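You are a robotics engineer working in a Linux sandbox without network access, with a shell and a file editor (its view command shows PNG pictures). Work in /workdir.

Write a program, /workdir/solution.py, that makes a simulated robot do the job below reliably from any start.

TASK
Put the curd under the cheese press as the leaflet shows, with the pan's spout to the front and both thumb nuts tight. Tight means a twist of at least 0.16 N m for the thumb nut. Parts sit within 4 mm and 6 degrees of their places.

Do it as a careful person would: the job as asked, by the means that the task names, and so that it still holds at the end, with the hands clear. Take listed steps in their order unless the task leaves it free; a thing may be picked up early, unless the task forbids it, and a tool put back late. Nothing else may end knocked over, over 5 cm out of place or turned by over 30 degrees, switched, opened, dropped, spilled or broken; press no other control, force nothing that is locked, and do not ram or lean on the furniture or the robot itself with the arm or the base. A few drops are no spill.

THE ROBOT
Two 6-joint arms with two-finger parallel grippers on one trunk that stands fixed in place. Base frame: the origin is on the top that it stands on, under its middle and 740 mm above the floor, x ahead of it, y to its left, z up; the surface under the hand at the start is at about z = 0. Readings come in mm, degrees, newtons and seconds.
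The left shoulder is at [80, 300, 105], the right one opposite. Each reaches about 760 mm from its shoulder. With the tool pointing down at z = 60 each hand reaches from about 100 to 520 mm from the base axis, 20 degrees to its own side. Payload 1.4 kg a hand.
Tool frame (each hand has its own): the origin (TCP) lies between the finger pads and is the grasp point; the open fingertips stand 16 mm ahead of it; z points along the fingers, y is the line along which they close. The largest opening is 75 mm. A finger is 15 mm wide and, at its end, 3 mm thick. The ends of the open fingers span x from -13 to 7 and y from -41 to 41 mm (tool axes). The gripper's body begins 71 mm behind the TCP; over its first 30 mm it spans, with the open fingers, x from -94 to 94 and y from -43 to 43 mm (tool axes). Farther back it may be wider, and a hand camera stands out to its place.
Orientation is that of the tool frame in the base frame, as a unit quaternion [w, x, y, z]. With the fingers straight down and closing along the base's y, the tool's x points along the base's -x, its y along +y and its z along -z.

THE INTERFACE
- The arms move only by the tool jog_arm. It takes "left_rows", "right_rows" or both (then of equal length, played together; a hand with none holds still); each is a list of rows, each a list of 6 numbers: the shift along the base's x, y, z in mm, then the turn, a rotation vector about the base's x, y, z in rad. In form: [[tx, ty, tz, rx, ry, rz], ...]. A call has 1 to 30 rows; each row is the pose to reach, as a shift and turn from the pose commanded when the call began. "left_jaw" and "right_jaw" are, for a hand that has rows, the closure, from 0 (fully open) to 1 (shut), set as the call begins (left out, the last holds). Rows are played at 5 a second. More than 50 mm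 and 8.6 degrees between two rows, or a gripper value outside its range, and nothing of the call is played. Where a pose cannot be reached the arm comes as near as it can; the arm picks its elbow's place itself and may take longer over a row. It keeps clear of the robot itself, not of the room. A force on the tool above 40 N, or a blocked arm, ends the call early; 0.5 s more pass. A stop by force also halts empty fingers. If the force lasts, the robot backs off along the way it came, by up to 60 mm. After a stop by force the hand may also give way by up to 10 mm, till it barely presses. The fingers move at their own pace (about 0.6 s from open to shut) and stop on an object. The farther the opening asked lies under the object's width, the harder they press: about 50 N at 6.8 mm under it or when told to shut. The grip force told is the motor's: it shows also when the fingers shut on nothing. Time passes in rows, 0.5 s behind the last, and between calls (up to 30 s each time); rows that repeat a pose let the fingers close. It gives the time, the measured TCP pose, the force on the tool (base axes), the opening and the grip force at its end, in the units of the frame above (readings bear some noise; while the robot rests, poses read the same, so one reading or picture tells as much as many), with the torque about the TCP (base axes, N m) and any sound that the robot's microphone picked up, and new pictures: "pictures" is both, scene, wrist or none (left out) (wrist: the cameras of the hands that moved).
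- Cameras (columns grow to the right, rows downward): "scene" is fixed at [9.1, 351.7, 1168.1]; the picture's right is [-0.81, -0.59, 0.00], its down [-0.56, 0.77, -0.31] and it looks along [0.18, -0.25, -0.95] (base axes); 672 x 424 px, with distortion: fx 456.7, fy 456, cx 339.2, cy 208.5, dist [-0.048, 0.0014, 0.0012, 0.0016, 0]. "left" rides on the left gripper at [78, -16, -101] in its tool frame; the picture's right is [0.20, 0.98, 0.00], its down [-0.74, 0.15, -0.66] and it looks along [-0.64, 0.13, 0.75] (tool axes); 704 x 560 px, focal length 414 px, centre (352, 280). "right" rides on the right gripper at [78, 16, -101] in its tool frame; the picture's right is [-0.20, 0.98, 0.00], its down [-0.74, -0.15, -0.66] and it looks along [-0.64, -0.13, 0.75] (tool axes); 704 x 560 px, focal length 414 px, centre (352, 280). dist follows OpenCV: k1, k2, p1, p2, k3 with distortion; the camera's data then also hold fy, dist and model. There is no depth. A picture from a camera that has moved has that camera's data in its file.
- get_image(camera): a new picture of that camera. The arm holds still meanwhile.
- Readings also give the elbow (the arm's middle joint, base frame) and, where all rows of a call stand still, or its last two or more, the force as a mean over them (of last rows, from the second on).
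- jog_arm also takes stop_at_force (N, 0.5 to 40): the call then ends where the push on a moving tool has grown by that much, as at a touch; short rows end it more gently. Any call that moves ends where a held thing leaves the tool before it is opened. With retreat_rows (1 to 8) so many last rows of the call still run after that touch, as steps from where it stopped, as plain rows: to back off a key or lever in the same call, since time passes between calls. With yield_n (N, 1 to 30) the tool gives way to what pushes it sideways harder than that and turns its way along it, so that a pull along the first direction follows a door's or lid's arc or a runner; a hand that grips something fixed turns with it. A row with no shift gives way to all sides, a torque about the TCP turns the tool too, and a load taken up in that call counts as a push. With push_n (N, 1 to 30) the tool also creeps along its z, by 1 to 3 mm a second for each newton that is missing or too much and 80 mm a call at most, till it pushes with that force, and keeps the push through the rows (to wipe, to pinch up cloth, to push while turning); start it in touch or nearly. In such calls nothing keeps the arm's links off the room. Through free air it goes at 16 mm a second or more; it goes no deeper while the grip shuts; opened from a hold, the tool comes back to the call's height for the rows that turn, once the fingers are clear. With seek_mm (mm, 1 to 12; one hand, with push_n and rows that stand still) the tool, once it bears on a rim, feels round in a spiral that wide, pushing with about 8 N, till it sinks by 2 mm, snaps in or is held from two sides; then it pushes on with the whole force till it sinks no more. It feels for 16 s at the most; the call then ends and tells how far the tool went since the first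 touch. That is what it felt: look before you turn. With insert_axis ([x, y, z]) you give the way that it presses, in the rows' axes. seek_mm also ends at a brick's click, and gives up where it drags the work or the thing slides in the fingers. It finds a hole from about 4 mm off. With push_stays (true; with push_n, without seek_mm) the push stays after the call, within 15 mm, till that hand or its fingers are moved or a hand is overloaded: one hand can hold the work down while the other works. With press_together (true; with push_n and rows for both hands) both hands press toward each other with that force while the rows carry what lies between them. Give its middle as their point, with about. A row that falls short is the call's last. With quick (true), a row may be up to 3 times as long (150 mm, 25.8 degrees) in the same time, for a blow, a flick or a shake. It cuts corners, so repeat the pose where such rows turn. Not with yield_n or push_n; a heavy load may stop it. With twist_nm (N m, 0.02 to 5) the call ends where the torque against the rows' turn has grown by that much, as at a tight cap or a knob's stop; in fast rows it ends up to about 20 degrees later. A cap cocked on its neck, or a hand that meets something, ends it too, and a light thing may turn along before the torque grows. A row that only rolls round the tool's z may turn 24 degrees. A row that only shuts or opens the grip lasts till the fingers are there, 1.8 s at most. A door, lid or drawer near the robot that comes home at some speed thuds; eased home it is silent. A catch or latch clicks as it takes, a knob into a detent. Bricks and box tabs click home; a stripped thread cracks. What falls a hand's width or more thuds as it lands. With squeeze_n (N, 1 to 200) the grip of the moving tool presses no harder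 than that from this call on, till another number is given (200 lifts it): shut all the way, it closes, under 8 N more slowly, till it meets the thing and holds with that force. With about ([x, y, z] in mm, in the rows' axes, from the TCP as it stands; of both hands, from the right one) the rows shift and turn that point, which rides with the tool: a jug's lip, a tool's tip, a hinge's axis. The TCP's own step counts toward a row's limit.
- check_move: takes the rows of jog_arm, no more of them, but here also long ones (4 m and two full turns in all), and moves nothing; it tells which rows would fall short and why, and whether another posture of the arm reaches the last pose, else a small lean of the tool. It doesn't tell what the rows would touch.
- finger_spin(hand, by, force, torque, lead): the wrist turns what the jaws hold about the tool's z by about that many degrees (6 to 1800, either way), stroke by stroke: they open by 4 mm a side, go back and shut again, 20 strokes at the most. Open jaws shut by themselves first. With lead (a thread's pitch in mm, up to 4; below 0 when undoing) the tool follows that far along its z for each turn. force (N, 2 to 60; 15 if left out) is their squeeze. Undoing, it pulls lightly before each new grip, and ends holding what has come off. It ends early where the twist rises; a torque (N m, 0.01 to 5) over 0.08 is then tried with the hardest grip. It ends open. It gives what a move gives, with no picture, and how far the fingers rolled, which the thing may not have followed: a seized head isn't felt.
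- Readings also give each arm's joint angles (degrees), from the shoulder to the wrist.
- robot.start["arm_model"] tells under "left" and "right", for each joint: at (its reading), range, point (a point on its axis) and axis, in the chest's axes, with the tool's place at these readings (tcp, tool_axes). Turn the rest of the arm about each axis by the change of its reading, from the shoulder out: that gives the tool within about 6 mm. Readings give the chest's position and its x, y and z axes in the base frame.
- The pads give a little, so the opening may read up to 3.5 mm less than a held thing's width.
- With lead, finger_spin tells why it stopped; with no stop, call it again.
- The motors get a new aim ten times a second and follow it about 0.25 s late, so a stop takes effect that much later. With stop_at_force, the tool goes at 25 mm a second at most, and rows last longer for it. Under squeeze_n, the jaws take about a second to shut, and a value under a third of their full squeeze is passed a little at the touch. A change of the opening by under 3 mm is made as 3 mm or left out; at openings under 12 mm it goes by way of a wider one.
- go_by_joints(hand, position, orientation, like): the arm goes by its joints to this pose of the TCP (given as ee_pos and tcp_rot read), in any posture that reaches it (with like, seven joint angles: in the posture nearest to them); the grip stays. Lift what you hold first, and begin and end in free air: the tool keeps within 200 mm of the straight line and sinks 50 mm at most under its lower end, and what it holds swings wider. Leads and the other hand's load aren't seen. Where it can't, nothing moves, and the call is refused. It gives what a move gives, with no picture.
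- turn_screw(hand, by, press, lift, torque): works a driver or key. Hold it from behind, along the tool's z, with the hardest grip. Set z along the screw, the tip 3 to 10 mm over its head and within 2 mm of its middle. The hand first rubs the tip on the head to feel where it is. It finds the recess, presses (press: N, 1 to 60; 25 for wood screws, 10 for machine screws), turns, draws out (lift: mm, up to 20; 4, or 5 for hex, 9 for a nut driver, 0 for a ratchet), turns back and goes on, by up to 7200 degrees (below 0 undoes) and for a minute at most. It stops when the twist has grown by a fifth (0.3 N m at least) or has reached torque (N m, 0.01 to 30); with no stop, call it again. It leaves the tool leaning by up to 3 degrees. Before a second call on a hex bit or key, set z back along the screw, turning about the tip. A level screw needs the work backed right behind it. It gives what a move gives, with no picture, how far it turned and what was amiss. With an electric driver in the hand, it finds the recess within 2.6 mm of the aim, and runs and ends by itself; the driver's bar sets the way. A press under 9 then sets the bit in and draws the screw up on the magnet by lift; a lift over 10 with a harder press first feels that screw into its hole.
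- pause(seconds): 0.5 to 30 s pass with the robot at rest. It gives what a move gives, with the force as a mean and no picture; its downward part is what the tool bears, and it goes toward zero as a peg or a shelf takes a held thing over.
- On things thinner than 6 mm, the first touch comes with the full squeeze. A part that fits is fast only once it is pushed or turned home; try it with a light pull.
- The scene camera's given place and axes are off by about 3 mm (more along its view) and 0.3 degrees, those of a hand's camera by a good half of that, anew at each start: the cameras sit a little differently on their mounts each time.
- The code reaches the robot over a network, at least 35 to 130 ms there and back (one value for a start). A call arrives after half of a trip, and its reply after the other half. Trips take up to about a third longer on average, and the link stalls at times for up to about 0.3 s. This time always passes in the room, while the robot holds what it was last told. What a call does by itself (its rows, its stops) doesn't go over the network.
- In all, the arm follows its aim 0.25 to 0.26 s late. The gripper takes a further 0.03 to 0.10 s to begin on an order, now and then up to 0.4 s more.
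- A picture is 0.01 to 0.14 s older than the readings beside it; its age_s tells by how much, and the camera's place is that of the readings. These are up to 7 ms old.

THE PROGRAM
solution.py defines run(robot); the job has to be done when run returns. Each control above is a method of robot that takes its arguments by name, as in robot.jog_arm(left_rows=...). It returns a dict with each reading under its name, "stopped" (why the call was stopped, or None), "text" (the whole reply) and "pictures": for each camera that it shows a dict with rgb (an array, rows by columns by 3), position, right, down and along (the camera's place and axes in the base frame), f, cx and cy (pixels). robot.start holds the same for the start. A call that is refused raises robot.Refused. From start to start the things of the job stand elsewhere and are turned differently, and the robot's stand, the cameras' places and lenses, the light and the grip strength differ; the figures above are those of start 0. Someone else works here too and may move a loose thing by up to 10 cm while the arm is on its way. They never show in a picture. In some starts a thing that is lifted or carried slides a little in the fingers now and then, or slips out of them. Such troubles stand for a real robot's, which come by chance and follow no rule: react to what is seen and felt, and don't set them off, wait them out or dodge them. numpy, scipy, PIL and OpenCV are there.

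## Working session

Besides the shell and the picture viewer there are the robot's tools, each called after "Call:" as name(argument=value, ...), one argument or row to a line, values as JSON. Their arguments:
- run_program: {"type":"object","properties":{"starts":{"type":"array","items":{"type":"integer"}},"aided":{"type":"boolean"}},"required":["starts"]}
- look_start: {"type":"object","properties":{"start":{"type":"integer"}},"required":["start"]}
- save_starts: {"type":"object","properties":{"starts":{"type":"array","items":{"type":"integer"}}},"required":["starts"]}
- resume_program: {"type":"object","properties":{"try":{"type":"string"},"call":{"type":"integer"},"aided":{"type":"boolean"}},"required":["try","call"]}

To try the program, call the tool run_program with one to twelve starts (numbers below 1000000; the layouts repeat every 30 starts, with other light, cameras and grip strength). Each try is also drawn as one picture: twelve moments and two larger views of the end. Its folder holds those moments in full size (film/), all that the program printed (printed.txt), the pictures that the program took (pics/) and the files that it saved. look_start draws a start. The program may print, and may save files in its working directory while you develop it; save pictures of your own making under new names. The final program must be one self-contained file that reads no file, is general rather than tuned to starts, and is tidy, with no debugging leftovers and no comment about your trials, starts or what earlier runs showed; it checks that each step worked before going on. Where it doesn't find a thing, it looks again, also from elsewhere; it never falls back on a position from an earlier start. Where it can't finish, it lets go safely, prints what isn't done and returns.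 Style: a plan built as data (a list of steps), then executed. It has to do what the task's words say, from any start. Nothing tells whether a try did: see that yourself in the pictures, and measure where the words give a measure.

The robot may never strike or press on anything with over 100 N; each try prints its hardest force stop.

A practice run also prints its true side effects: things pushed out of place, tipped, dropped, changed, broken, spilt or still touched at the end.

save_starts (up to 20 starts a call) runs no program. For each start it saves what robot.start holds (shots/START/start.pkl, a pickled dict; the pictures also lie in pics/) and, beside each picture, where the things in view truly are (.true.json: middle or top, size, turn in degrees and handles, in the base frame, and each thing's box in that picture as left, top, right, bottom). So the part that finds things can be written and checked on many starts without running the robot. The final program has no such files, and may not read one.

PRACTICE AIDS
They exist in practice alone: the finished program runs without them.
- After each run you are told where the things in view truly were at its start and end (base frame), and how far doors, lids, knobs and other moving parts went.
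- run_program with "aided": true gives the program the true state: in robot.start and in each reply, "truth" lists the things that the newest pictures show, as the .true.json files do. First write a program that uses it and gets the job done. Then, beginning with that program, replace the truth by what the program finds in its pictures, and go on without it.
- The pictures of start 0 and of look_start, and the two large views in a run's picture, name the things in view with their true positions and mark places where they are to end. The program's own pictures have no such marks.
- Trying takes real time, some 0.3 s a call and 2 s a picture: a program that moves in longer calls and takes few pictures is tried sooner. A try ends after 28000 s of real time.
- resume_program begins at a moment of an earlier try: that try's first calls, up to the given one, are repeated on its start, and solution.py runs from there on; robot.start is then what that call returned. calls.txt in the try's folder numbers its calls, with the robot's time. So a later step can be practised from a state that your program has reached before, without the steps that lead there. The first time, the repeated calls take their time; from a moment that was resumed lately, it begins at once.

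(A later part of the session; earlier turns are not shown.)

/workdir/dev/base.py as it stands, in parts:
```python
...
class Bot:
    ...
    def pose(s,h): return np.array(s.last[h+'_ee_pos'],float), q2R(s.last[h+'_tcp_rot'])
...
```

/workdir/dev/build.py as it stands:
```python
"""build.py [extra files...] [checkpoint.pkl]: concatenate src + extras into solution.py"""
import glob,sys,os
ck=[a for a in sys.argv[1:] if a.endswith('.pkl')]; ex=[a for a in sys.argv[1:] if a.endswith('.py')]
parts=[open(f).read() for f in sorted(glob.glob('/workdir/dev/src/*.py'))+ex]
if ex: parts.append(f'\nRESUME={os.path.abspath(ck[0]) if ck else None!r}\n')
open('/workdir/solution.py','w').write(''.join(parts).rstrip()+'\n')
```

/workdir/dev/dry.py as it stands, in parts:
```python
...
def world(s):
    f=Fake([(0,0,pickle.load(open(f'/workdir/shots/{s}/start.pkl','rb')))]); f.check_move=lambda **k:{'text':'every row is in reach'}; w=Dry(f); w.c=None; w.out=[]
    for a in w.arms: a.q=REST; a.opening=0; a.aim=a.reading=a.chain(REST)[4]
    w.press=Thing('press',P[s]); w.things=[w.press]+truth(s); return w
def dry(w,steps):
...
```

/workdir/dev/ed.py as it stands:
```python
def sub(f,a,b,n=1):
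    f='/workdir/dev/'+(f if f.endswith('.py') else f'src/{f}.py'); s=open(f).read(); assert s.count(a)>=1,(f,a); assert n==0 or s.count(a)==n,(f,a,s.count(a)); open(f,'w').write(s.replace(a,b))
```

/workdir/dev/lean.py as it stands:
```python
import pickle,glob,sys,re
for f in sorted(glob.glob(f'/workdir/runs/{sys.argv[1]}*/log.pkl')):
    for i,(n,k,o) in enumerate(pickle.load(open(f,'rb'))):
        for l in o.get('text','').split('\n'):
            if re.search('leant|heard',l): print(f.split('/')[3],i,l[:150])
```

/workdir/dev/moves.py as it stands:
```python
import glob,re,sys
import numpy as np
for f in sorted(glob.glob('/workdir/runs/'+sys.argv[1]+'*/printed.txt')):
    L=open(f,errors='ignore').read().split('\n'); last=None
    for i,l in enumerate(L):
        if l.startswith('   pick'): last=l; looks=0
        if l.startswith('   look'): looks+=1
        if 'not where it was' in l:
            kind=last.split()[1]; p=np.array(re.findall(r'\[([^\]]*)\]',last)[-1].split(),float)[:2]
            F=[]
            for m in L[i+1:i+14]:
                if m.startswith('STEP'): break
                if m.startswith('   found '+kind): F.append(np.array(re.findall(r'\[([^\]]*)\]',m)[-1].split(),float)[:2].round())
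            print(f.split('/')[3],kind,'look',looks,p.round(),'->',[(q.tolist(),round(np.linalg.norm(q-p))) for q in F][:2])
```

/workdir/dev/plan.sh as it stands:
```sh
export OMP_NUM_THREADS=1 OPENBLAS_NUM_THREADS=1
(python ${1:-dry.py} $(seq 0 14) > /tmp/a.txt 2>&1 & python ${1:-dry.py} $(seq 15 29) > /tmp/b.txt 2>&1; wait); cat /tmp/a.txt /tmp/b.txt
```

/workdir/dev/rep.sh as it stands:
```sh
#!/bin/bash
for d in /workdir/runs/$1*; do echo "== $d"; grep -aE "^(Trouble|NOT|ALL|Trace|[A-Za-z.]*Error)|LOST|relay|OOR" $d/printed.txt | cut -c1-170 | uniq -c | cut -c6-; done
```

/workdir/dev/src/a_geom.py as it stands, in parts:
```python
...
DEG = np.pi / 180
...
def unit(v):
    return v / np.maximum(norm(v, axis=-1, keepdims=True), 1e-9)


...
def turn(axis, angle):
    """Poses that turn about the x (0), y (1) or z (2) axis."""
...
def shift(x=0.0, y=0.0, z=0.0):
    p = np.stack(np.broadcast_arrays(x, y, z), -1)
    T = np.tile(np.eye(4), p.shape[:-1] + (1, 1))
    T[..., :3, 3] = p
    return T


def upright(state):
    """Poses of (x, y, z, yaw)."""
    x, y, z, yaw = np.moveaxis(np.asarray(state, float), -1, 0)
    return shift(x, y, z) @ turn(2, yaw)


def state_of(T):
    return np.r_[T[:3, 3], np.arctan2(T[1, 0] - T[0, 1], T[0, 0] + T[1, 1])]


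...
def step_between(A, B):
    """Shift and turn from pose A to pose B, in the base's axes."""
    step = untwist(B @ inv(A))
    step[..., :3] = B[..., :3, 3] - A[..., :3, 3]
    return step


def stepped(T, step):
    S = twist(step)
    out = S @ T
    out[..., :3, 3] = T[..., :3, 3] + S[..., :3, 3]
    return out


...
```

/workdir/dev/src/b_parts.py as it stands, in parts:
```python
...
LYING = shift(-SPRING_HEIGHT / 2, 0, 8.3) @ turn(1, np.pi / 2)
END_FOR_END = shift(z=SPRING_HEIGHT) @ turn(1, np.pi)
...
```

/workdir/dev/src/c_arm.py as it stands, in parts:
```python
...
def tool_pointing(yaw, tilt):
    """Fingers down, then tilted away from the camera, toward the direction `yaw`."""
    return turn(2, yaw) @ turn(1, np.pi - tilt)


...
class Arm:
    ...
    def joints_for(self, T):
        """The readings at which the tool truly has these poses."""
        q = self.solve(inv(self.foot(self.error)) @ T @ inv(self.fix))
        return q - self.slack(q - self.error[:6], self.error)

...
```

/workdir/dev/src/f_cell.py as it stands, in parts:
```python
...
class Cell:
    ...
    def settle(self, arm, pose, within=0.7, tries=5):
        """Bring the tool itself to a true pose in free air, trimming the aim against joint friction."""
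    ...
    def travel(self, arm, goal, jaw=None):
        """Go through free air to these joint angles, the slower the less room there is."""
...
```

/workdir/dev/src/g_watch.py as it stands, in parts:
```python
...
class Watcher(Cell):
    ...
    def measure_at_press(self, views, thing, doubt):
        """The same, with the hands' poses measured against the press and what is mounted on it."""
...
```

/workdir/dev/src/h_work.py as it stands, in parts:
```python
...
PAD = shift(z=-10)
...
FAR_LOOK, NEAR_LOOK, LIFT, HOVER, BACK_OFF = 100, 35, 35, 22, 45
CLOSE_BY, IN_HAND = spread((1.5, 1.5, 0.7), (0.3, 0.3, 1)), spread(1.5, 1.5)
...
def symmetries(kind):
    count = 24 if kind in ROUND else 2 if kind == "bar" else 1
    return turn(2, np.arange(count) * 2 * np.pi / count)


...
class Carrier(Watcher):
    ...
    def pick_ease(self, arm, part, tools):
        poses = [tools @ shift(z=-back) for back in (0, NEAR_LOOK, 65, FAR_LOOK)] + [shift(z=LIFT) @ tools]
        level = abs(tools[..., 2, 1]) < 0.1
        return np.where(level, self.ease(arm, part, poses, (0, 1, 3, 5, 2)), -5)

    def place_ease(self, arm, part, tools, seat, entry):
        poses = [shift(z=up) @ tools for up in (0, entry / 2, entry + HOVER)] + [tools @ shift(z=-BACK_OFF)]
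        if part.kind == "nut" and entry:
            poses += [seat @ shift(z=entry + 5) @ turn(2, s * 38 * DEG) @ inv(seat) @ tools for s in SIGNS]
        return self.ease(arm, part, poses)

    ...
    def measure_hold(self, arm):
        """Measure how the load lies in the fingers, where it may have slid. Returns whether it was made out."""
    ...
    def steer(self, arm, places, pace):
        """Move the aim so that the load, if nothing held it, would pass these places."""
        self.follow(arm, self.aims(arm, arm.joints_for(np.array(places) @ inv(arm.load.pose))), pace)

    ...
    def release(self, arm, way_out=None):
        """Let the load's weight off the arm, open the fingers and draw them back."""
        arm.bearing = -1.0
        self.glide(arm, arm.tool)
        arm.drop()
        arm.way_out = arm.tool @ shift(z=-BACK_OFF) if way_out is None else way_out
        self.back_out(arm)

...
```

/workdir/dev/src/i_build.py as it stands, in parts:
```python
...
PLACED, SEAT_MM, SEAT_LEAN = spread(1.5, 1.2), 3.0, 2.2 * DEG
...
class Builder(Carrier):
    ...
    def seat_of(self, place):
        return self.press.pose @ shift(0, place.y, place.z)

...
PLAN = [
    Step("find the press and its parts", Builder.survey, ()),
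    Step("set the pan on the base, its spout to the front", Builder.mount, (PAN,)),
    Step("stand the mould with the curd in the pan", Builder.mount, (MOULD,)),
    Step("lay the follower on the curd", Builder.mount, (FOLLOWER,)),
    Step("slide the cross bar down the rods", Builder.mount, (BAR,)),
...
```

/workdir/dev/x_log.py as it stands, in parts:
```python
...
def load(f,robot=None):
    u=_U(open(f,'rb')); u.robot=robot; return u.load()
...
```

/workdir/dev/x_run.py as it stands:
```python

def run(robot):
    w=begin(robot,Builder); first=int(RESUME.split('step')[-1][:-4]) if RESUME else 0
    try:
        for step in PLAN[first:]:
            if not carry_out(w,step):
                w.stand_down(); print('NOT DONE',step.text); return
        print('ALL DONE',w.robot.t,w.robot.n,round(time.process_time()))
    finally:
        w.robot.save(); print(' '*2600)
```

View /workdir/dev/v.png

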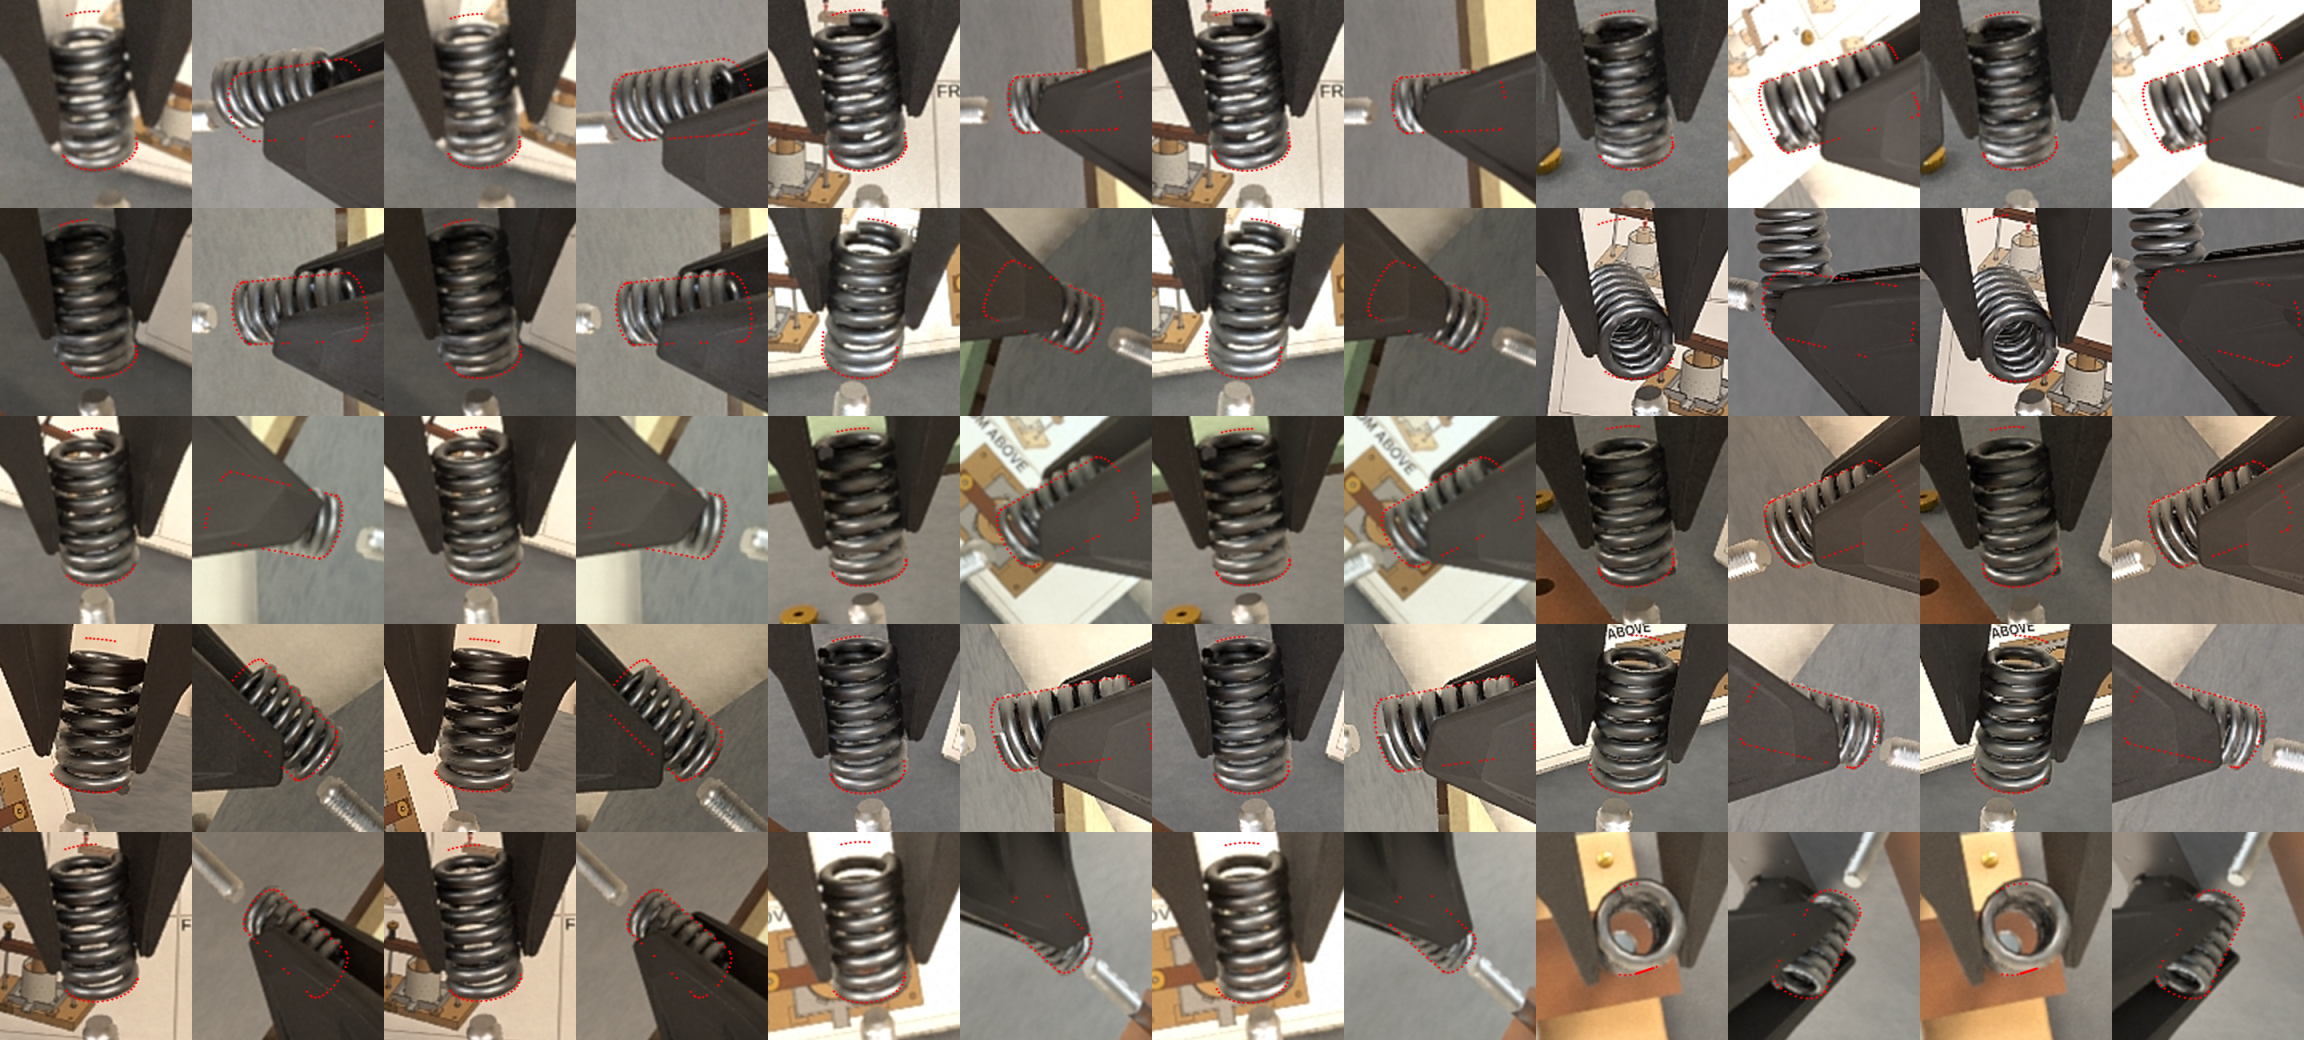

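View /workdir/dev/v2.png

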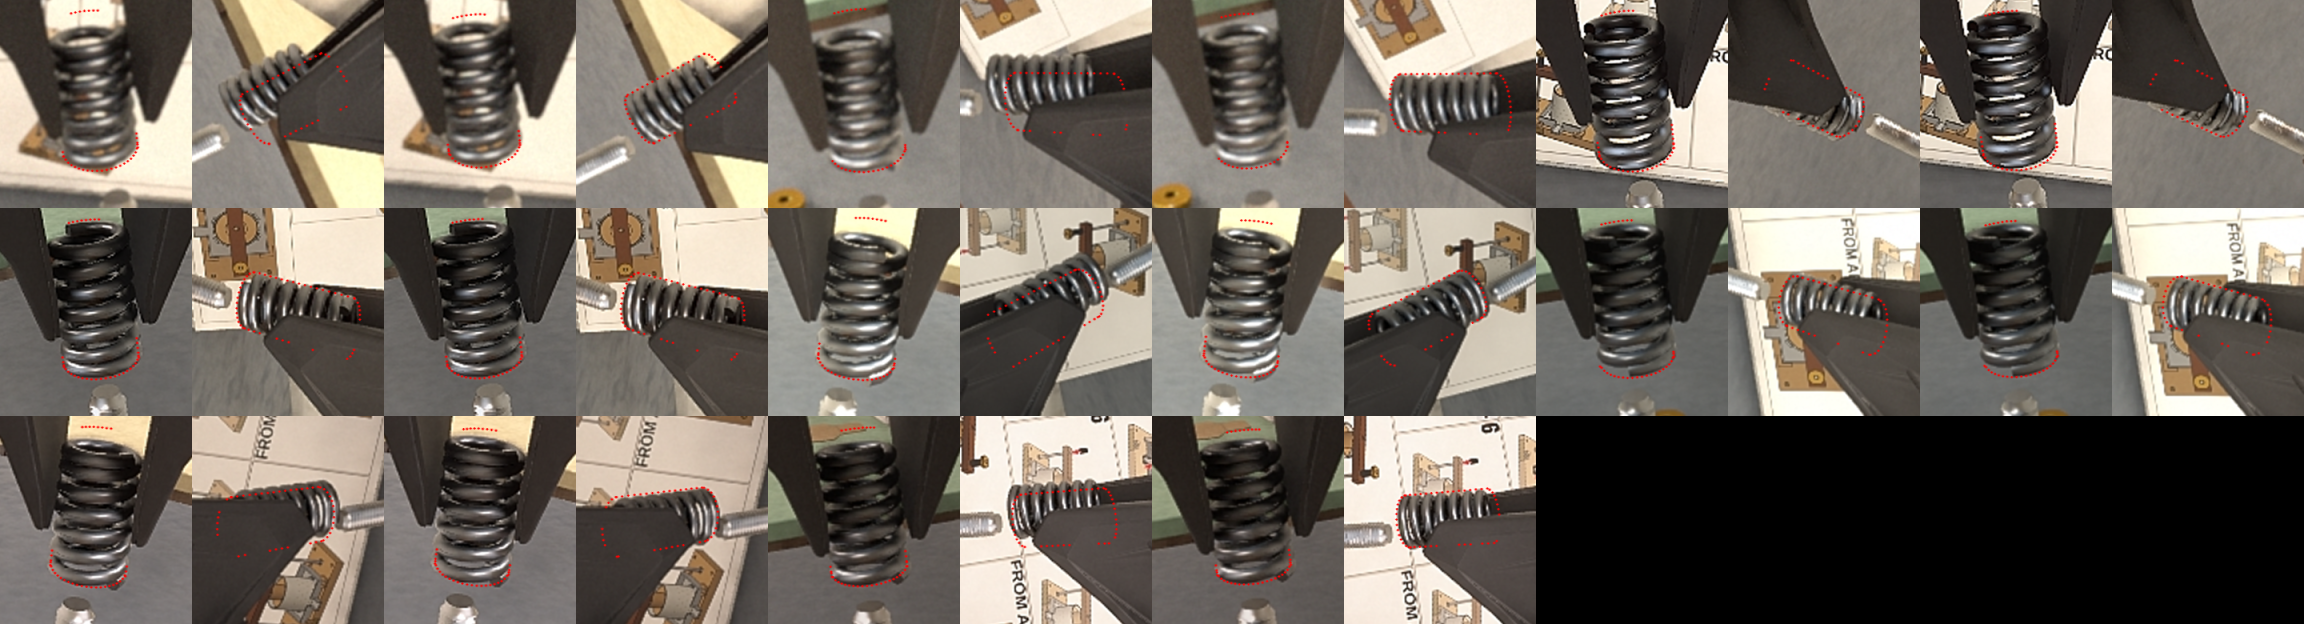

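```bash
cd /workdir/dev; cp -r src src_c7; cat > /tmp/e.py <<'E'
from ed import sub
sub('i_build','''        arm, part = eyes[0], eyes[0].load
        for _ in range(3):
            self.settle(arm, place @ inv(part.pose), 1.5, 3)''','''        arm, part, doubt = eyes[0], eyes[0].load, IN_HAND
        if part.kind == "spring" and len(eyes) > 1:
            depth = np.r_[SPRING_DEPTH_DOUBT * unit((inv(part.pose) @ arm.mount)[:3, 3]), 0, 0, 0]
            doubt = doubt + np.outer(depth, depth)
        for _ in range(3):
            self.settle(arm, place @ inv(part.pose), 1.5, 3)''')
sub('i_build','self.measure_at_press(views, part, IN_HAND)','self.measure_at_press(views, part, doubt)')
sub('i_build','PLACED, SEAT_MM,','''# A hand's own camera tells poorly how far off the spring in its fingers is.
SPRING_DEPTH_DOUBT = 4.5
PLACED, SEAT_MM,''')
E
PYTHONPATH=. python /tmp/e.py; time bash plan.sh
```

```text
0 [] 13
1 ['spr r  0.57  0 RELAY'] 13
2 [] 14
3 [] 15
4 [] 15
5 ['bar l  0.66  0 RELAY'] 14
6 ['bar l  0.18 30', 'nut l  0.53 -10 RELAY'] 14
7 [] 16
8 [] 14
9 [] 11
10 ['bar r  0.20 35', 'spr r  0.36 -20 RELAY'] 14
11 ['nut l  0.59  0 RELAY'] 16
12 ['spr r  0.78  0 RELAY'] 14
13 ['spr r  0.29 -20 RELAY'] 13
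14 [] 13
15 ['bar r  0.53 20 RELAY'] 13
16 [] 17
17 [] 15
18 [] 12
19 [] 14
20 [] 14
21 [] 14
22 [] 14
23 [] 18
24 [] 12
25 [] 13
26 [] 12
27 [] 12
28 [] 12
29 [] 11
real	3m30.519s
user	6m5.277s
sys	0m43.108s
```

```bash
cd /workdir/dev; cat > t72.py <<'E'
from dry import *
rng=np.random.default_rng(int(sys.argv[1]))
for s in map(int,sys.argv[1:]):
    w=world(s); t0=time.time()
    for st in PLAN[1:5]:
        p=st.arguments[0]; t=[t for t in w.things if t.kind==p.kind][0]; t.pose=w.seat_of(p); t.place=p
    for t in w.things:
        if t.kind=='spring': t.pose=t.pose@turn(2,rng.uniform(0,np.pi))@LYING
    dry(w,PLAN[5:7])
    print(s,w.out,round(time.time()-t0),flush=True)
E
time bash plan.sh t72.py
```

```text
0 ['!! there is no way to grip the spring', '!! there is no way to grip the spring'] 20
1 ['!! there is no way to grip the spring', '!! there is no way to grip the spring'] 18
2 ['!! there is no way to grip the spring', '!! there is no way to grip the spring'] 19
3 ['!! there is no way to grip the spring', '!! there is no way to grip the spring'] 20
4 ['!! there is no way to grip the spring', '!! there is no way to grip the spring'] 21
5 ['!! there is no way to grip the spring', '!! there is no way to grip the spring'] 21
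6 ['!! there is no way to grip the spring', '!! there is no way to grip the spring'] 15
7 ['!! there is no way to grip the spring', '!! there is no way to grip the spring'] 16
8 ['!! there is no way to grip the spring', '!! there is no way to grip the spring'] 22
9 ['!! there is no way to grip the spring'] 6
10 ['!! there is no way to grip the spring', '!! there is no way to grip the spring'] 19
11 ['!! there is no way to grip the spring', '!! there is no way to grip the spring'] 19
12 ['!! there is no way to grip the spring', '!! there is no way to grip the spring'] 28
13 ['!! there is no way to grip the spring', '!! there is no way to grip the spring'] 17
14 ['!! there is no way to grip the spring', '!! there is no way to grip the spring'] 21
15 ['!! there is no way to grip the spring', '!! there is no way to grip the spring'] 24
16 ['!! there is no way to grip the spring', '!! there is no way to grip the spring'] 18
17 ['!! there is no way to grip the spring', '!! there is no way to grip the spring'] 18
18 ['!! there is no way to grip the spring', '!! there is no way to grip the spring'] 20
19 ['!! there is no way to grip the spring', '!! there is no way to grip the spring'] 17
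20 ['!! there is no way to grip the spring', '!! there is no way to grip the spring'] 19
21 ['!! there is no way to grip the spring', '!! there is no way to grip the spring'] 18
22 ['!! there is no way to grip the spring', '!! there is no way to grip the spring'] 20
23 ['!! there is no way to grip the spring', '!! there is no way to grip the spring'] 16
24 ['!! there is no way to grip the spring', '!! there is no way to grip the spring'] 18
25 ['!! there is no way to grip the spring', '!! there is no way to grip the spring'] 23
26 ['!! there is no way to grip the spring', '!! there is no way to grip the spring'] 21
27 ['!! there is no way to grip the spring'] 6
28 ['!! there is no way to grip the spring', '!! there is no way to grip the spring'] 19
29 ['!! there is no way to grip the spring', '!! there is no way to grip the spring'] 17
real	4m44.817s
user	8m40.914s
sys	0m30.842s
```

```bash
cd /workdir/dev; cat > t73.py <<'E'
from dry import *
w=world(0)
for st in PLAN[1:5]:
    p=st.arguments[0]; t=[t for t in w.things if t.kind==p.kind][0]; t.pose=w.seat_of(p); t.place=p
part=[t for t in w.things if t.kind=='spring'][0]; P0=part.pose; print(state_of(P0))
place=PLAN[5].arguments[0]; seat,entry=w.seat_of(place)@shift(z=place.drop),place.entry-place.drop
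for tilt in (35,40,45,50,55,60):
  for z in (17,24):
    g=shift(z=z)@tool_pointing(0,tilt*DEG)@PAD
    for arm in w.arms:
        pl=w.place_ease(arm,part,seat@symmetries('spring')@g,seat,entry).max()
        res=[]
        for yaw in range(0,180,20):
            part.pose=P0@turn(2,yaw*DEG)@LYING
            o=symmetries('spring')@g; o=np.concatenate([o,END_FOR_END@o])
            res.append(w.pick_ease(arm,part,part.pose@o).max())
        print(tilt,z,arm.hand,round(pl,2),np.array(res))
E
python t73.py
```

```text
[ 155. -105.    0.    0.]
35 17 left 0.81 [-3.97 -0.79 -3.95 -1.14 -3.41 -4.94 -3.84 -1.8  -4.75]
35 17 right 0.81 [-1.22 -2.12 -0.64 -3.73 -3.29 -2.44 -1.55 -0.62 -2.97]
35 24 left 0.74 [-4.   -0.95 -4.1  -1.01 -3.35 -4.94 -3.8  -1.69 -4.57]
35 24 right 1.0 [-1.33 -2.3  -0.55 -4.46 -1.31 -2.66 -1.68 -0.72 -0.38]
40 17 left 0.84 [-3.8  -0.41 -3.64 -0.97 -3.24 -4.94 -3.73 -1.63 -4.16]
40 17 right 0.84 [-0.92 -1.73 -0.42 -2.8  -1.92 -2.   -1.21 -0.37 -2.33]
40 24 left 1.0 [-4.16 -0.55 -3.8  -0.85 -3.18 -4.94 -3.69 -1.53 -4.21]
40 24 right 1.0 [-1.02 -1.87 -0.36 -3.16 -1.49 -2.17 -1.33 -0.46 -2.33]
45 17 left 0.87 [-2.49 -3.49 -3.49 -0.86 -3.12 -4.94 -3.65 -1.52 -4.15]
45 17 right 0.87 [-0.63 -1.35 -0.53 -2.22 -2.06 -1.58 -0.89 -1.78 -2.41]
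45 24 left 1.0 [-2.87 -3.49 -3.49 -0.75 -3.05 -4.94 -3.61 -1.42 -4.25]
45 24 right 1.0 [-0.72 -1.47 -2.1  -2.43 -1.7  -1.68 -1.   -1.68 -2.41]
50 17 left 0.92 [-1.73 -3.25 -3.33 -0.8  -3.02 -4.94 -3.59 -1.46 -3.18]
50 17 right 0.92 [-0.34 -0.99 -0.8  -1.71 -1.6  -1.03 -0.58 -1.31 -1.9 ]
50 24 left 1.0 [-2.01 -3.25 -3.58 -0.7  -2.96 -4.94 -3.55 -1.37 -3.46]
50 24 right 1.0 [-0.42 -1.03 -0.47 -1.87 -1.75 -1.03 -0.67 -1.58 -1.9 ]
55 17 left 0.98 [-0.64 -2.96 -3.65 -0.78 -2.96 -4.94 -3.56 -1.43 -2.01]
55 17 right 0.98 [-2.35 -0.37 -1.06 -1.25 -1.16 -0.37 -0.37 -1.16 -2.13]
55 24 left 1.0 [-1.01 -3.23 -3.59 -0.69 -2.9  -4.94 -3.51 -1.34 -2.39]
55 24 right 1.0 [-2.34 -0.37 -0.8  -1.37 -1.28 -0.37 -0.36 -1.36 -2.29]
60 17 left 1.0 [ 0.28 -1.07 -3.78 -0.8  -2.93 -4.94 -3.54 -1.44 -1.14]
60 17 right 1.0 [-2.23  0.28 -0.66 -0.82 -0.74  0.24  0.   -1.06 -2.38]
60 24 left 1.0 [ 0.04 -1.32 -3.86 -0.7  -2.87 -4.94 -3.5  -1.36 -1.53]
60 24 right 1.0 [-2.28  0.28 -0.75 -0.91 -0.83  0.28 -0.11 -1.38 -2.1 ]
```

```bash
cd /workdir/dev; sed -i 's/for tilt in (35,40,45,50,55,60):/for tilt in (-100,-90,-80,-70,-60,65,70,80,90,100,110):/; s/for z in (17,24):/for z in (20,):/' t73.py; python t73.py
```

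```text
[ 155. -105.    0.    0.]
-100 20 left -3.67 [ 0.41 -0.33 -0.23 -1.15 -3.06 -4.69 -3.69 -1.76  0.09]
-100 20 right -4.94 [ 0.41 -0.39 -0.42  0.08  0.41  0.41  0.41  0.41  0.41]
-90 20 left -4.75 [ 0.43  0.47  0.37  0.06 -0.12 -0.2  -0.16  0.    0.21]
-90 20 right -2.13 [0.47 0.47 0.47 0.47 0.47 0.47 0.47 0.47 0.47]
-80 20 left -0.76 [ 0.4   0.36 -0.35  0.4   0.4   0.4   0.4   0.4   0.4 ]
-80 20 right -0.18 [0.4 0.4 0.4 0.4 0.4 0.4 0.4 0.4 0.4]
-70 20 left 0.42 [ 0.34 -0.07 -1.21  0.34  0.34  0.34  0.34 -0.46  0.34]
-70 20 right 0.51 [0.34 0.34 0.34 0.26 0.1  0.34 0.34 0.34 0.23]
-60 20 left 0.74 [ 0.27 -0.7  -2.05  0.29  0.29  0.29  0.2  -2.13 -0.35]
-60 20 right 0.65 [ 0.29  0.29 -0.02 -1.75 -1.66  0.29  0.29 -0.62 -0.34]
65 20 left 1.0 [ 0.34 -0.71 -3.   -0.8  -2.9  -4.94 -3.53 -1.44 -0.43]
65 20 right 1.0 [-1.64  0.34 -0.3  -0.43 -0.37  0.01  0.26 -0.28 -2.38]
70 20 left 1.0 [ 0.36 -0.36 -2.   -0.86 -2.91 -4.94 -3.56 -1.5   0.25]
70 20 right 1.0 [-0.1   0.36 -1.83 -1.14 -0.55  0.22  0.36  0.36 -0.42]
80 20 left 1.0 [ 0.41 -0.96 -0.78 -1.05 -3.   -4.86 -3.64 -1.67  0.2 ]
80 20 right 1.0 [ 0.41 -0.15 -0.96 -0.33  0.41  0.41  0.41  0.41  0.41]
90 20 left 1.0 [ 0.47  0.47  0.47 -0.14 -0.45 -0.63 -0.53 -0.24  0.08]
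90 20 right 0.69 [0.47 0.47 0.47 0.47 0.47 0.47 0.47 0.47 0.47]
100 20 left 0.42 [0.4  0.4  0.07 0.4  0.4  0.4  0.4  0.4  0.4 ]
100 20 right -0.46 [0.4 0.4 0.4 0.4 0.4 0.4 0.4 0.4 0.4]
110 20 left -1.5 [ 0.34  0.02 -0.91  0.34  0.34  0.34  0.34  0.22  0.34]
110 20 right -4.94 [0.34 0.34 0.34 0.34 0.34 0.34 0.34 0.34 0.31]
```

```bash
cd /workdir/dev; cat > /tmp/e.py <<'E'
from ed import sub
sub('h_work','''# A grasp that takes up a spring which has fallen over, and can stand it upright again.
RIGHTING_GRASP = shift(z=24) @ tool_pointing(0, 50 * DEG) @ PAD''','''# Grasps that take up a spring which has fallen over, and can still put it on its rod.
RIGHTING_GRASPS = shift(z=20) @ tool_pointing(0, np.array([-70, -60, 78, 88]) * DEG) @ PAD''')
sub('h_work','np.array([*usual, RIGHTING_GRASP])','np.array([*usual, *RIGHTING_GRASPS])')
sub('h_work','''        """Stand the load on the table, at the first of these spots that the arm reaches well."""
''','''        """Put the load on the table, at the first of these spots that the arm reaches well."""
        part = arm.load
        if part.kind == "spring":
            spots = [*spots, *(spots @ LYING)]
''')
sub('h_work','''the {arm.load.kind} down")
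        part = arm.load
        self.travel(arm, arm.joints_for(spot @ shift(z=HOVER + 8) @ inv(part.pose)))
        self.measure_hold(arm)
        self.settle(arm, spot @ shift(z=8) @ inv(part.pose), 2, 2)
        self.steer(arm, [spot @ shift(z=-5)], 0.15)
        self.release(arm)
        part.pose = upright(state_of(part.pose) * [1, 1, 0, 1])''','''the {part.kind} down")
        self.travel(arm, arm.joints_for(shift(z=HOVER + 8) @ spot @ inv(part.pose)))
        self.measure_hold(arm)
        self.settle(arm, shift(z=8) @ spot @ inv(part.pose), 2, 2)
        self.steer(arm, [shift(z=-5) @ spot], 0.15)
        self.release(arm)
        part.pose = stepped(spot, step_between(spot, part.pose) * [1, 1, 0, 0, 0, 1])''')
sub('h_work','back out, stand any load on the table','back out, put any load on the table')
E
PYTHONPATH=. python /tmp/e.py; time bash plan.sh t72.py
```

```text
0 ['spr l  0.29 -60 ALONE', 'spr r  0.08 120'] 13
1 ['spr r  0.29 120', 'spr r  0.36 78'] 3
2 ['spr r  0.29 -60', 'spr r  0.40 -102'] 3
3 ['spr r  0.29 120', 'spr r  0.40 -102'] 3
4 ['spr l  0.29 -60', '!! there is no way to grip the spring'] 9
5 ['spr r  0.40 78', 'spr r -0.03 -102'] 11
6 ['spr r  0.29 120', 'spr r  0.40 78'] 3
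7 ['spr r  0.40 78', 'spr r  0.15 -60'] 3
8 ['spr r  0.40 -102', 'spr l -0.30 78'] 12
9 ['spr r  0.29 120'] 2
10 ['spr r  0.40 -102', '!! there is no way to grip the spring'] 10
11 ['spr r  0.29 -60', 'spr r  0.40 78'] 3
12 ['spr r  0.40 -102', 'spr r  0.29 -60'] 3
13 ['spr l  0.45 -92 ALONE', '!! there is no way to grip the spring'] 8
14 ['spr r  0.29 -60', 'spr r  0.29 -60'] 3
15 ['spr r  0.40 -102', 'spr r  0.45 -92'] 3
16 ['spr r  0.40 78', 'spr r  0.45 88'] 2
17 ['spr r  0.29 120', 'spr r  0.26 -102'] 3
18 ['spr r  0.40 78', 'spr r  0.40 -102'] 4
19 ['spr r  0.40 -102', 'spr r  0.40 -102'] 2
20 ['spr r  0.40 -102', 'spr r  0.05 -102'] 11
21 ['spr r  0.40 -102', 'spr l  0.11 -70'] 9
22 ['spr r  0.29 120', 'spr r  0.25 110'] 3
23 ['spr r  0.40 78', 'spr r  0.29 120'] 3
24 ['spr r  0.29 -60', 'spr r  0.40 -102 ALONE'] 3
25 ['spr r  0.40 -102', 'spr r  0.15 120 ALONE'] 3
26 ['spr r  0.40 -102', 'spr l  0.29 -60'] 3
27 ['spr r  0.29 -60'] 1
28 ['spr r  0.40 -102', 'spr r  0.45 -92'] 3
29 ['spr r  0.29 120', 'spr r  0.40 -102'] 3
real	1m29.955s
user	2m13.490s
sys	0m9.527s
```

```bash
cd /workdir/dev; python build.py x_log.py x_run.py; rm -rf ../runs/032_* ../runs/034_*; df -h /workdir | tail -1
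```

```text
/dev/vda        252G  9.3G   72G  12% /
```

Call:
run_program(
  starts=[43,49,53,54,55,56],
)

```text
start 43: the program ran to its end; ended at 1486 s after 788 calls; force stops 0; side effects: none; picture: runs/036_start43/film.png
truly, at the start (base frame, mm): whey pan middle [261.0, 150.0, 10.0], turned -88.0 degrees; wooden follower middle [347.0, -489.0, 32.0], turned -12.0 degrees; cross bar middle [417.0, 237.0, 10.0], turned 114.0 degrees; coil spring middle [119.0, -49.0, 15.0], turned -13.0 degrees; coil spring middle [95.0, -411.0, 15.0], turned 137.0 degrees; thumb nut middle [226.0, 305.0, 7.0], turned -13.0 degrees; thumb nut middle [297.0, 316.0, 7.0], turned 119.0 degrees; leaflet middle [607.0, -117.0, 133.0], turned -88.0 degrees
truly, at the end (base frame, mm): whey pan middle [231.0, -70.0, 32.0], turned -90.0 degrees; curd mould middle [244.0, -71.0, 67.0], turned 61.0 degrees; wooden follower middle [245.0, -71.0, 113.0], turned 93.0 degrees; cross bar middle [244.0, -70.0, 141.0], turned 90.0 degrees; coil spring middle [245.0, -165.0, 166.0], turned -57.0 degrees; coil spring middle [245.0, 26.0, 166.0], turned -1.0 degrees; thumb nut middle [245.0, -165.0, 189.0], turned 0.0 degrees; thumb nut middle [245.0, 25.0, 189.0], turned 102.0 degrees; leaflet middle [607.0, -117.0, 133.0], turned -88.0 degrees

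start 49: the program ran to its end; ended at 1680 s after 774 calls; force stops 0; side effects: none; picture: runs/036_start49/film.png
truly, at the start (base frame, mm): whey pan middle [279.0, 124.0, 10.0], turned -113.0 degrees; curd mould middle [116.0, -476.0, 41.0], turned 152.0 degrees; wooden follower middle [407.0, -335.0, 32.0], turned -144.0 degrees; cross bar middle [484.0, 89.0, 10.0], turned -95.0 degrees; coil spring middle [419.0, -145.0, 15.0], turned -123.0 degrees; coil spring middle [254.0, -510.0, 15.0], turned 97.0 degrees; thumb nut middle [269.0, 250.0, 7.0], turned 121.0 degrees; thumb nut middle [375.0, 284.0, 7.0], turned 83.0 degrees; leaflet middle [609.0, -264.0, 133.0], turned -93.0 degrees
truly, at the end (base frame, mm): whey pan middle [281.0, -120.0, 32.0], turned -90.0 degrees; curd mould middle [294.0, -119.0, 67.0], turned -41.0 degrees; wooden follower middle [295.0, -120.0, 113.0], turned -145.0 degrees; cross bar middle [295.0, -121.0, 141.0], turned -90.0 degrees; coil spring middle [295.0, -215.0, 166.0], turned -167.0 degrees; coil spring middle [294.0, -25.0, 166.0], turned -180.0 degrees; thumb nut middle [295.0, -215.0, 189.0], turned 122.0 degrees; thumb nut middle [295.0, -25.0, 189.0], turned 82.0 degrees; leaflet middle [609.0, -264.0, 133.0], turned -93.0 degrees

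start 53: the program ran to its end; ended at 1307 s after 535 calls; force stops 0; side effects: none; picture: runs/036_start53/film.png
truly, at the start (base frame, mm): whey pan middle [292.0, 227.0, 10.0], turned 112.0 degrees; curd mould middle [117.0, -17.0, 41.0], turned 16.0 degrees; wooden follower middle [223.0, -412.0, 32.0], turned -64.0 degrees; cross bar middle [459.0, 258.0, 10.0], turned -80.0 degrees; coil spring middle [461.0, -219.0, 15.0], turned -115.0 degrees; coil spring middle [316.0, -462.0, 15.0], turned -81.0 degrees; thumb nut middle [304.0, 415.0, 7.0], turned -11.0 degrees; thumb nut middle [254.0, 365.0, 7.0], turned 100.0 degrees; leaflet middle [654.0, -40.0, 133.0], turned -86.0 degrees
truly, at the end (base frame, mm): whey pan middle [281.0, -21.0, 32.0], turned -90.0 degrees; curd mould middle [295.0, -22.0, 67.0], turned -19.0 degrees; wooden follower middle [295.0, -21.0, 113.0], turned 71.0 degrees; cross bar middle [295.0, -21.0, 141.0], turned -90.0 degrees; coil spring middle [294.0, -115.0, 166.0], turned -71.0 degrees; coil spring middle [294.0, 74.0, 166.0], turned 25.0 degrees; thumb nut middle [295.0, -115.0, 189.0], turned -67.0 degrees; thumb nut middle [295.0, 75.0, 189.0], turned 66.0 degrees

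start 54: the program ran to its end; ended at 1136 s after 612 calls; force stops 0; side effects: none; picture: runs/036_start54/film.png
truly, at the start (base frame, mm): whey pan middle [243.0, 301.0, 10.0], turned -67.0 degrees; curd mould middle [461.0, 84.0, 41.0], turned -119.0 degrees; wooden follower middle [449.0, -44.0, 32.0], turned 73.0 degrees; cross bar middle [501.0, 354.0, 10.0], turned -157.0 degrees; coil spring middle [418.0, -354.0, 15.0], turned 138.0 degrees; coil spring middle [466.0, -229.0, 15.0], turned -169.0 degrees; thumb nut middle [165.0, 464.0, 7.0], turned -112.0 degrees; thumb nut middle [395.0, 454.0, 7.0], turned 59.0 degrees; leaflet middle [655.0, 41.0, 133.0], turned -90.0 degrees
truly, at the end (base frame, mm):

start 55: the program ran to its end; ended at 1394 s after 567 calls; force stops 0; side effects: none; picture: runs/036_start55/film.png
truly, at the start (base frame, mm): whey pan middle [214.0, 299.0, 10.0], turned -101.0 degrees; curd mould middle [444.0, -56.0, 41.0], turned 113.0 degrees; wooden follower middle [132.0, -120.0, 32.0], turned -141.0 degrees; cross bar middle [427.0, 212.0, 10.0], turned -67.0 degrees; coil spring middle [192.0, 88.0, 15.0], turned -36.0 degrees; coil spring middle [202.0, -285.0, 15.0], turned -5.0 degrees; thumb nut middle [252.0, 470.0, 7.0], turned -84.0 degrees; thumb nut middle [417.0, 407.0, 7.0], turned -134.0 degrees; leaflet middle [641.0, -56.0, 133.0], turned -90.0 degrees
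truly, at the end (base frame, mm): whey pan middle [283.0, 31.0, 32.0], turned -90.0 degrees; curd mould middle [295.0, 32.0, 67.0], turned -169.0 degrees; wooden follower middle [295.0, 31.0, 113.0], turned -140.0 degrees; cross bar middle [295.0, 30.0, 141.0], turned -90.0 degrees; coil spring middle [295.0, -65.0, 166.0], turned -64.0 degrees; coil spring middle [295.0, 126.0, 166.0], turned -9.0 degrees; thumb nut middle [295.0, -65.0, 189.0], turned -141.0 degrees; thumb nut middle [295.0, 125.0, 189.0], turned -128.0 degrees

start 56: the program ran to its end; ended at 1402 s after 596 calls; force stops 0; side effects: none; picture: runs/036_start56/film.png
truly, at the start (base frame, mm): whey pan middle [235.0, 315.0, 10.0], turned -66.0 degrees; curd mould middle [358.0, -125.0, 41.0], turned 48.0 degrees; wooden follower middle [374.0, -283.0, 32.0], turned 147.0 degrees; cross bar middle [441.0, 362.0, 10.0], turned 115.0 degrees; coil spring middle [446.0, 91.0, 15.0], turned -179.0 degrees; coil spring middle [213.0, -306.0, 15.0], turned 134.0 degrees; thumb nut middle [175.0, 460.0, 7.0], turned 53.0 degrees; thumb nut middle [289.0, 464.0, 7.0], turned 31.0 degrees; leaflet middle [627.0, -19.0, 133.0], turned -98.0 degrees
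truly, at the end (base frame, mm): whey pan middle [281.0, 80.0, 32.0], turned -90.0 degrees; curd mould middle [293.0, 80.0, 67.0], turned 108.0 degrees; wooden follower middle [294.0, 80.0, 113.0], turned 153.0 degrees; cross bar middle [295.0, 79.0, 141.0], turned 90.0 degrees; coil spring middle [294.0, -15.0, 166.0], turned -159.0 degrees; coil spring middle [295.0, 176.0, 166.0], turned 140.0 degrees; thumb nut middle [295.0, 175.0, 189.0], turned 5.0 degrees; thumb nut middle [295.0, -15.0, 189.0], turned 4.0 degrees
```

```bash
cd /workdir/dev; ./rep.sh 036; python lean.py 036; python moves.py 036
```

```text
== /workdir/runs/036_start43
 1    relay -5.0 0.13 [ 171.87 -382.83    0.     -1.88]
 1    relay -5.0 -0.03 [ 197.72 -383.22    0.      3.06]
 1    OOR ["ed as far as the arm can: row 3 (row 3: the arm would meet the robot's body; short by 13.0 mm and 0.0 degrees)"] 406
 1 Trouble while trying to put the left spring on: the right arm was stopped: it came as near as it can.
 1    LOST [ 312.44 -379.42  106.15    0.82] time: 664.3 457
 1 Trouble while trying to put the left spring on: the spring has slipped out of the fingers.
 1    LOST [ 350.39 -175.88  176.52    1.18] time: 731.0 499
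 1 Trouble while trying to put the left spring on: the spring has slipped out of the fingers.
 1 ALL DONE 1486 788 149
== /workdir/runs/036_start49
 1    LOST [ 415.66 -335.22   35.27   -0.  ] time: 305.1 134
 1 Trouble while trying to lay the follower on the curd: the follower has slipped out of the fingers.
 1    LOST [ 297.12 -214.33  218.84    1.31] time: 556.5 295
 1 Trouble while trying to put the right spring on: the spring has slipped out of the fingers.
 4 Trouble while trying to put the right spring on: the spring is not where it was.
 1    LOST [269.87 254.13  32.48  -0.  ] time: 1016.0 550
 1 Trouble while trying to start the right thumb nut: the nut has slipped out of the fingers.
 1 ALL DONE 1680 774 166
== /workdir/runs/036_start53
 1 Trouble while trying to slide the cross bar down the rods: the bar is not where it was.
 1 ALL DONE 1307 535 131
== /workdir/runs/036_start54
 1    LOST [344.57 306.55  62.14   0.43] time: 139.3 55
 1 Trouble while trying to set the pan on the base, its spout to the front: the pan has slipped out of the fingers.
 1    LOST [338.65 -42.94 210.57   0.79] time: 581.3 285
 1 Trouble while trying to put the right spring on: the spring has slipped out of the fingers.
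 1    relay -5.0 0.84 [ 371.34 -231.04    0.      0.83]
 1    LOST [391.78 454.38  31.74   0.  ] time: 855.6 434
 1 Trouble while trying to start the right thumb nut: the nut has slipped out of the fingers.
 5 Trouble while trying to start the right thumb nut: the nut is not where it was.
 1 NOT DONE start the right thumb nut
== /workdir/runs/036_start55
 1 Trouble while trying to stand the mould with the curd in the pan: the left hand does not get down to the mould.
 1 ALL DONE 1394 567 137
== /workdir/runs/036_start56
 1    LOST [244.13 321.02  31.39   0.41] time: 131.9 54
 1 Trouble while trying to set the pan on the base, its spout to the front: the pan has slipped out of the fingers.
 1    LOST [416.4  -98.61 135.52   0.03] time: 385.6 185
 1 Trouble while trying to lay the follower on the curd: the follower has slipped out of the fingers.
 1 ALL DONE 1402 596 147
036_start43 457 heard: thud
036_start43 499 heard: thud
036_start49 295 heard: thud
036_start54 285 heard: thud
036_start56 185 heard: thud
036_start49 spring look 1 [ 201. -538.] -> [([420.0, -143.0], 451), ([200.0, -537.0], 1)]
036_start49 spring look 1 [ 200. -537.] -> [([420.0, -144.0], 450), ([202.0, -539.0], 2)]
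036_start49 spring look 1 [ 202. -539.] -> [([419.0, -143.0], 451), ([202.0, -539.0], 0)]
036_start49 spring look 1 [ 202. -539.] -> [([221.0, -542.0], 19), ([419.0, -144.0], 450)]
036_start53 bar look 2 [459. 260.] -> [([503.0, 189.0], 84)]
036_start54 nut look 1 [400. 408.] -> [([162.0, 464.0], 244), ([400.0, 408.0], 1)]
036_start54 nut look 2 [400. 408.] -> [([163.0, 464.0], 243), ([399.0, 408.0], 1)]
036_start54 nut look 2 [399. 408.] -> [([163.0, 463.0], 242), ([399.0, 408.0], 0)]
036_start54 nut look 2 [399. 408.] -> [([162.0, 463.0], 244), ([399.0, 408.0], 1)]
036_start54 nut look 2 [399. 408.] -> []
```

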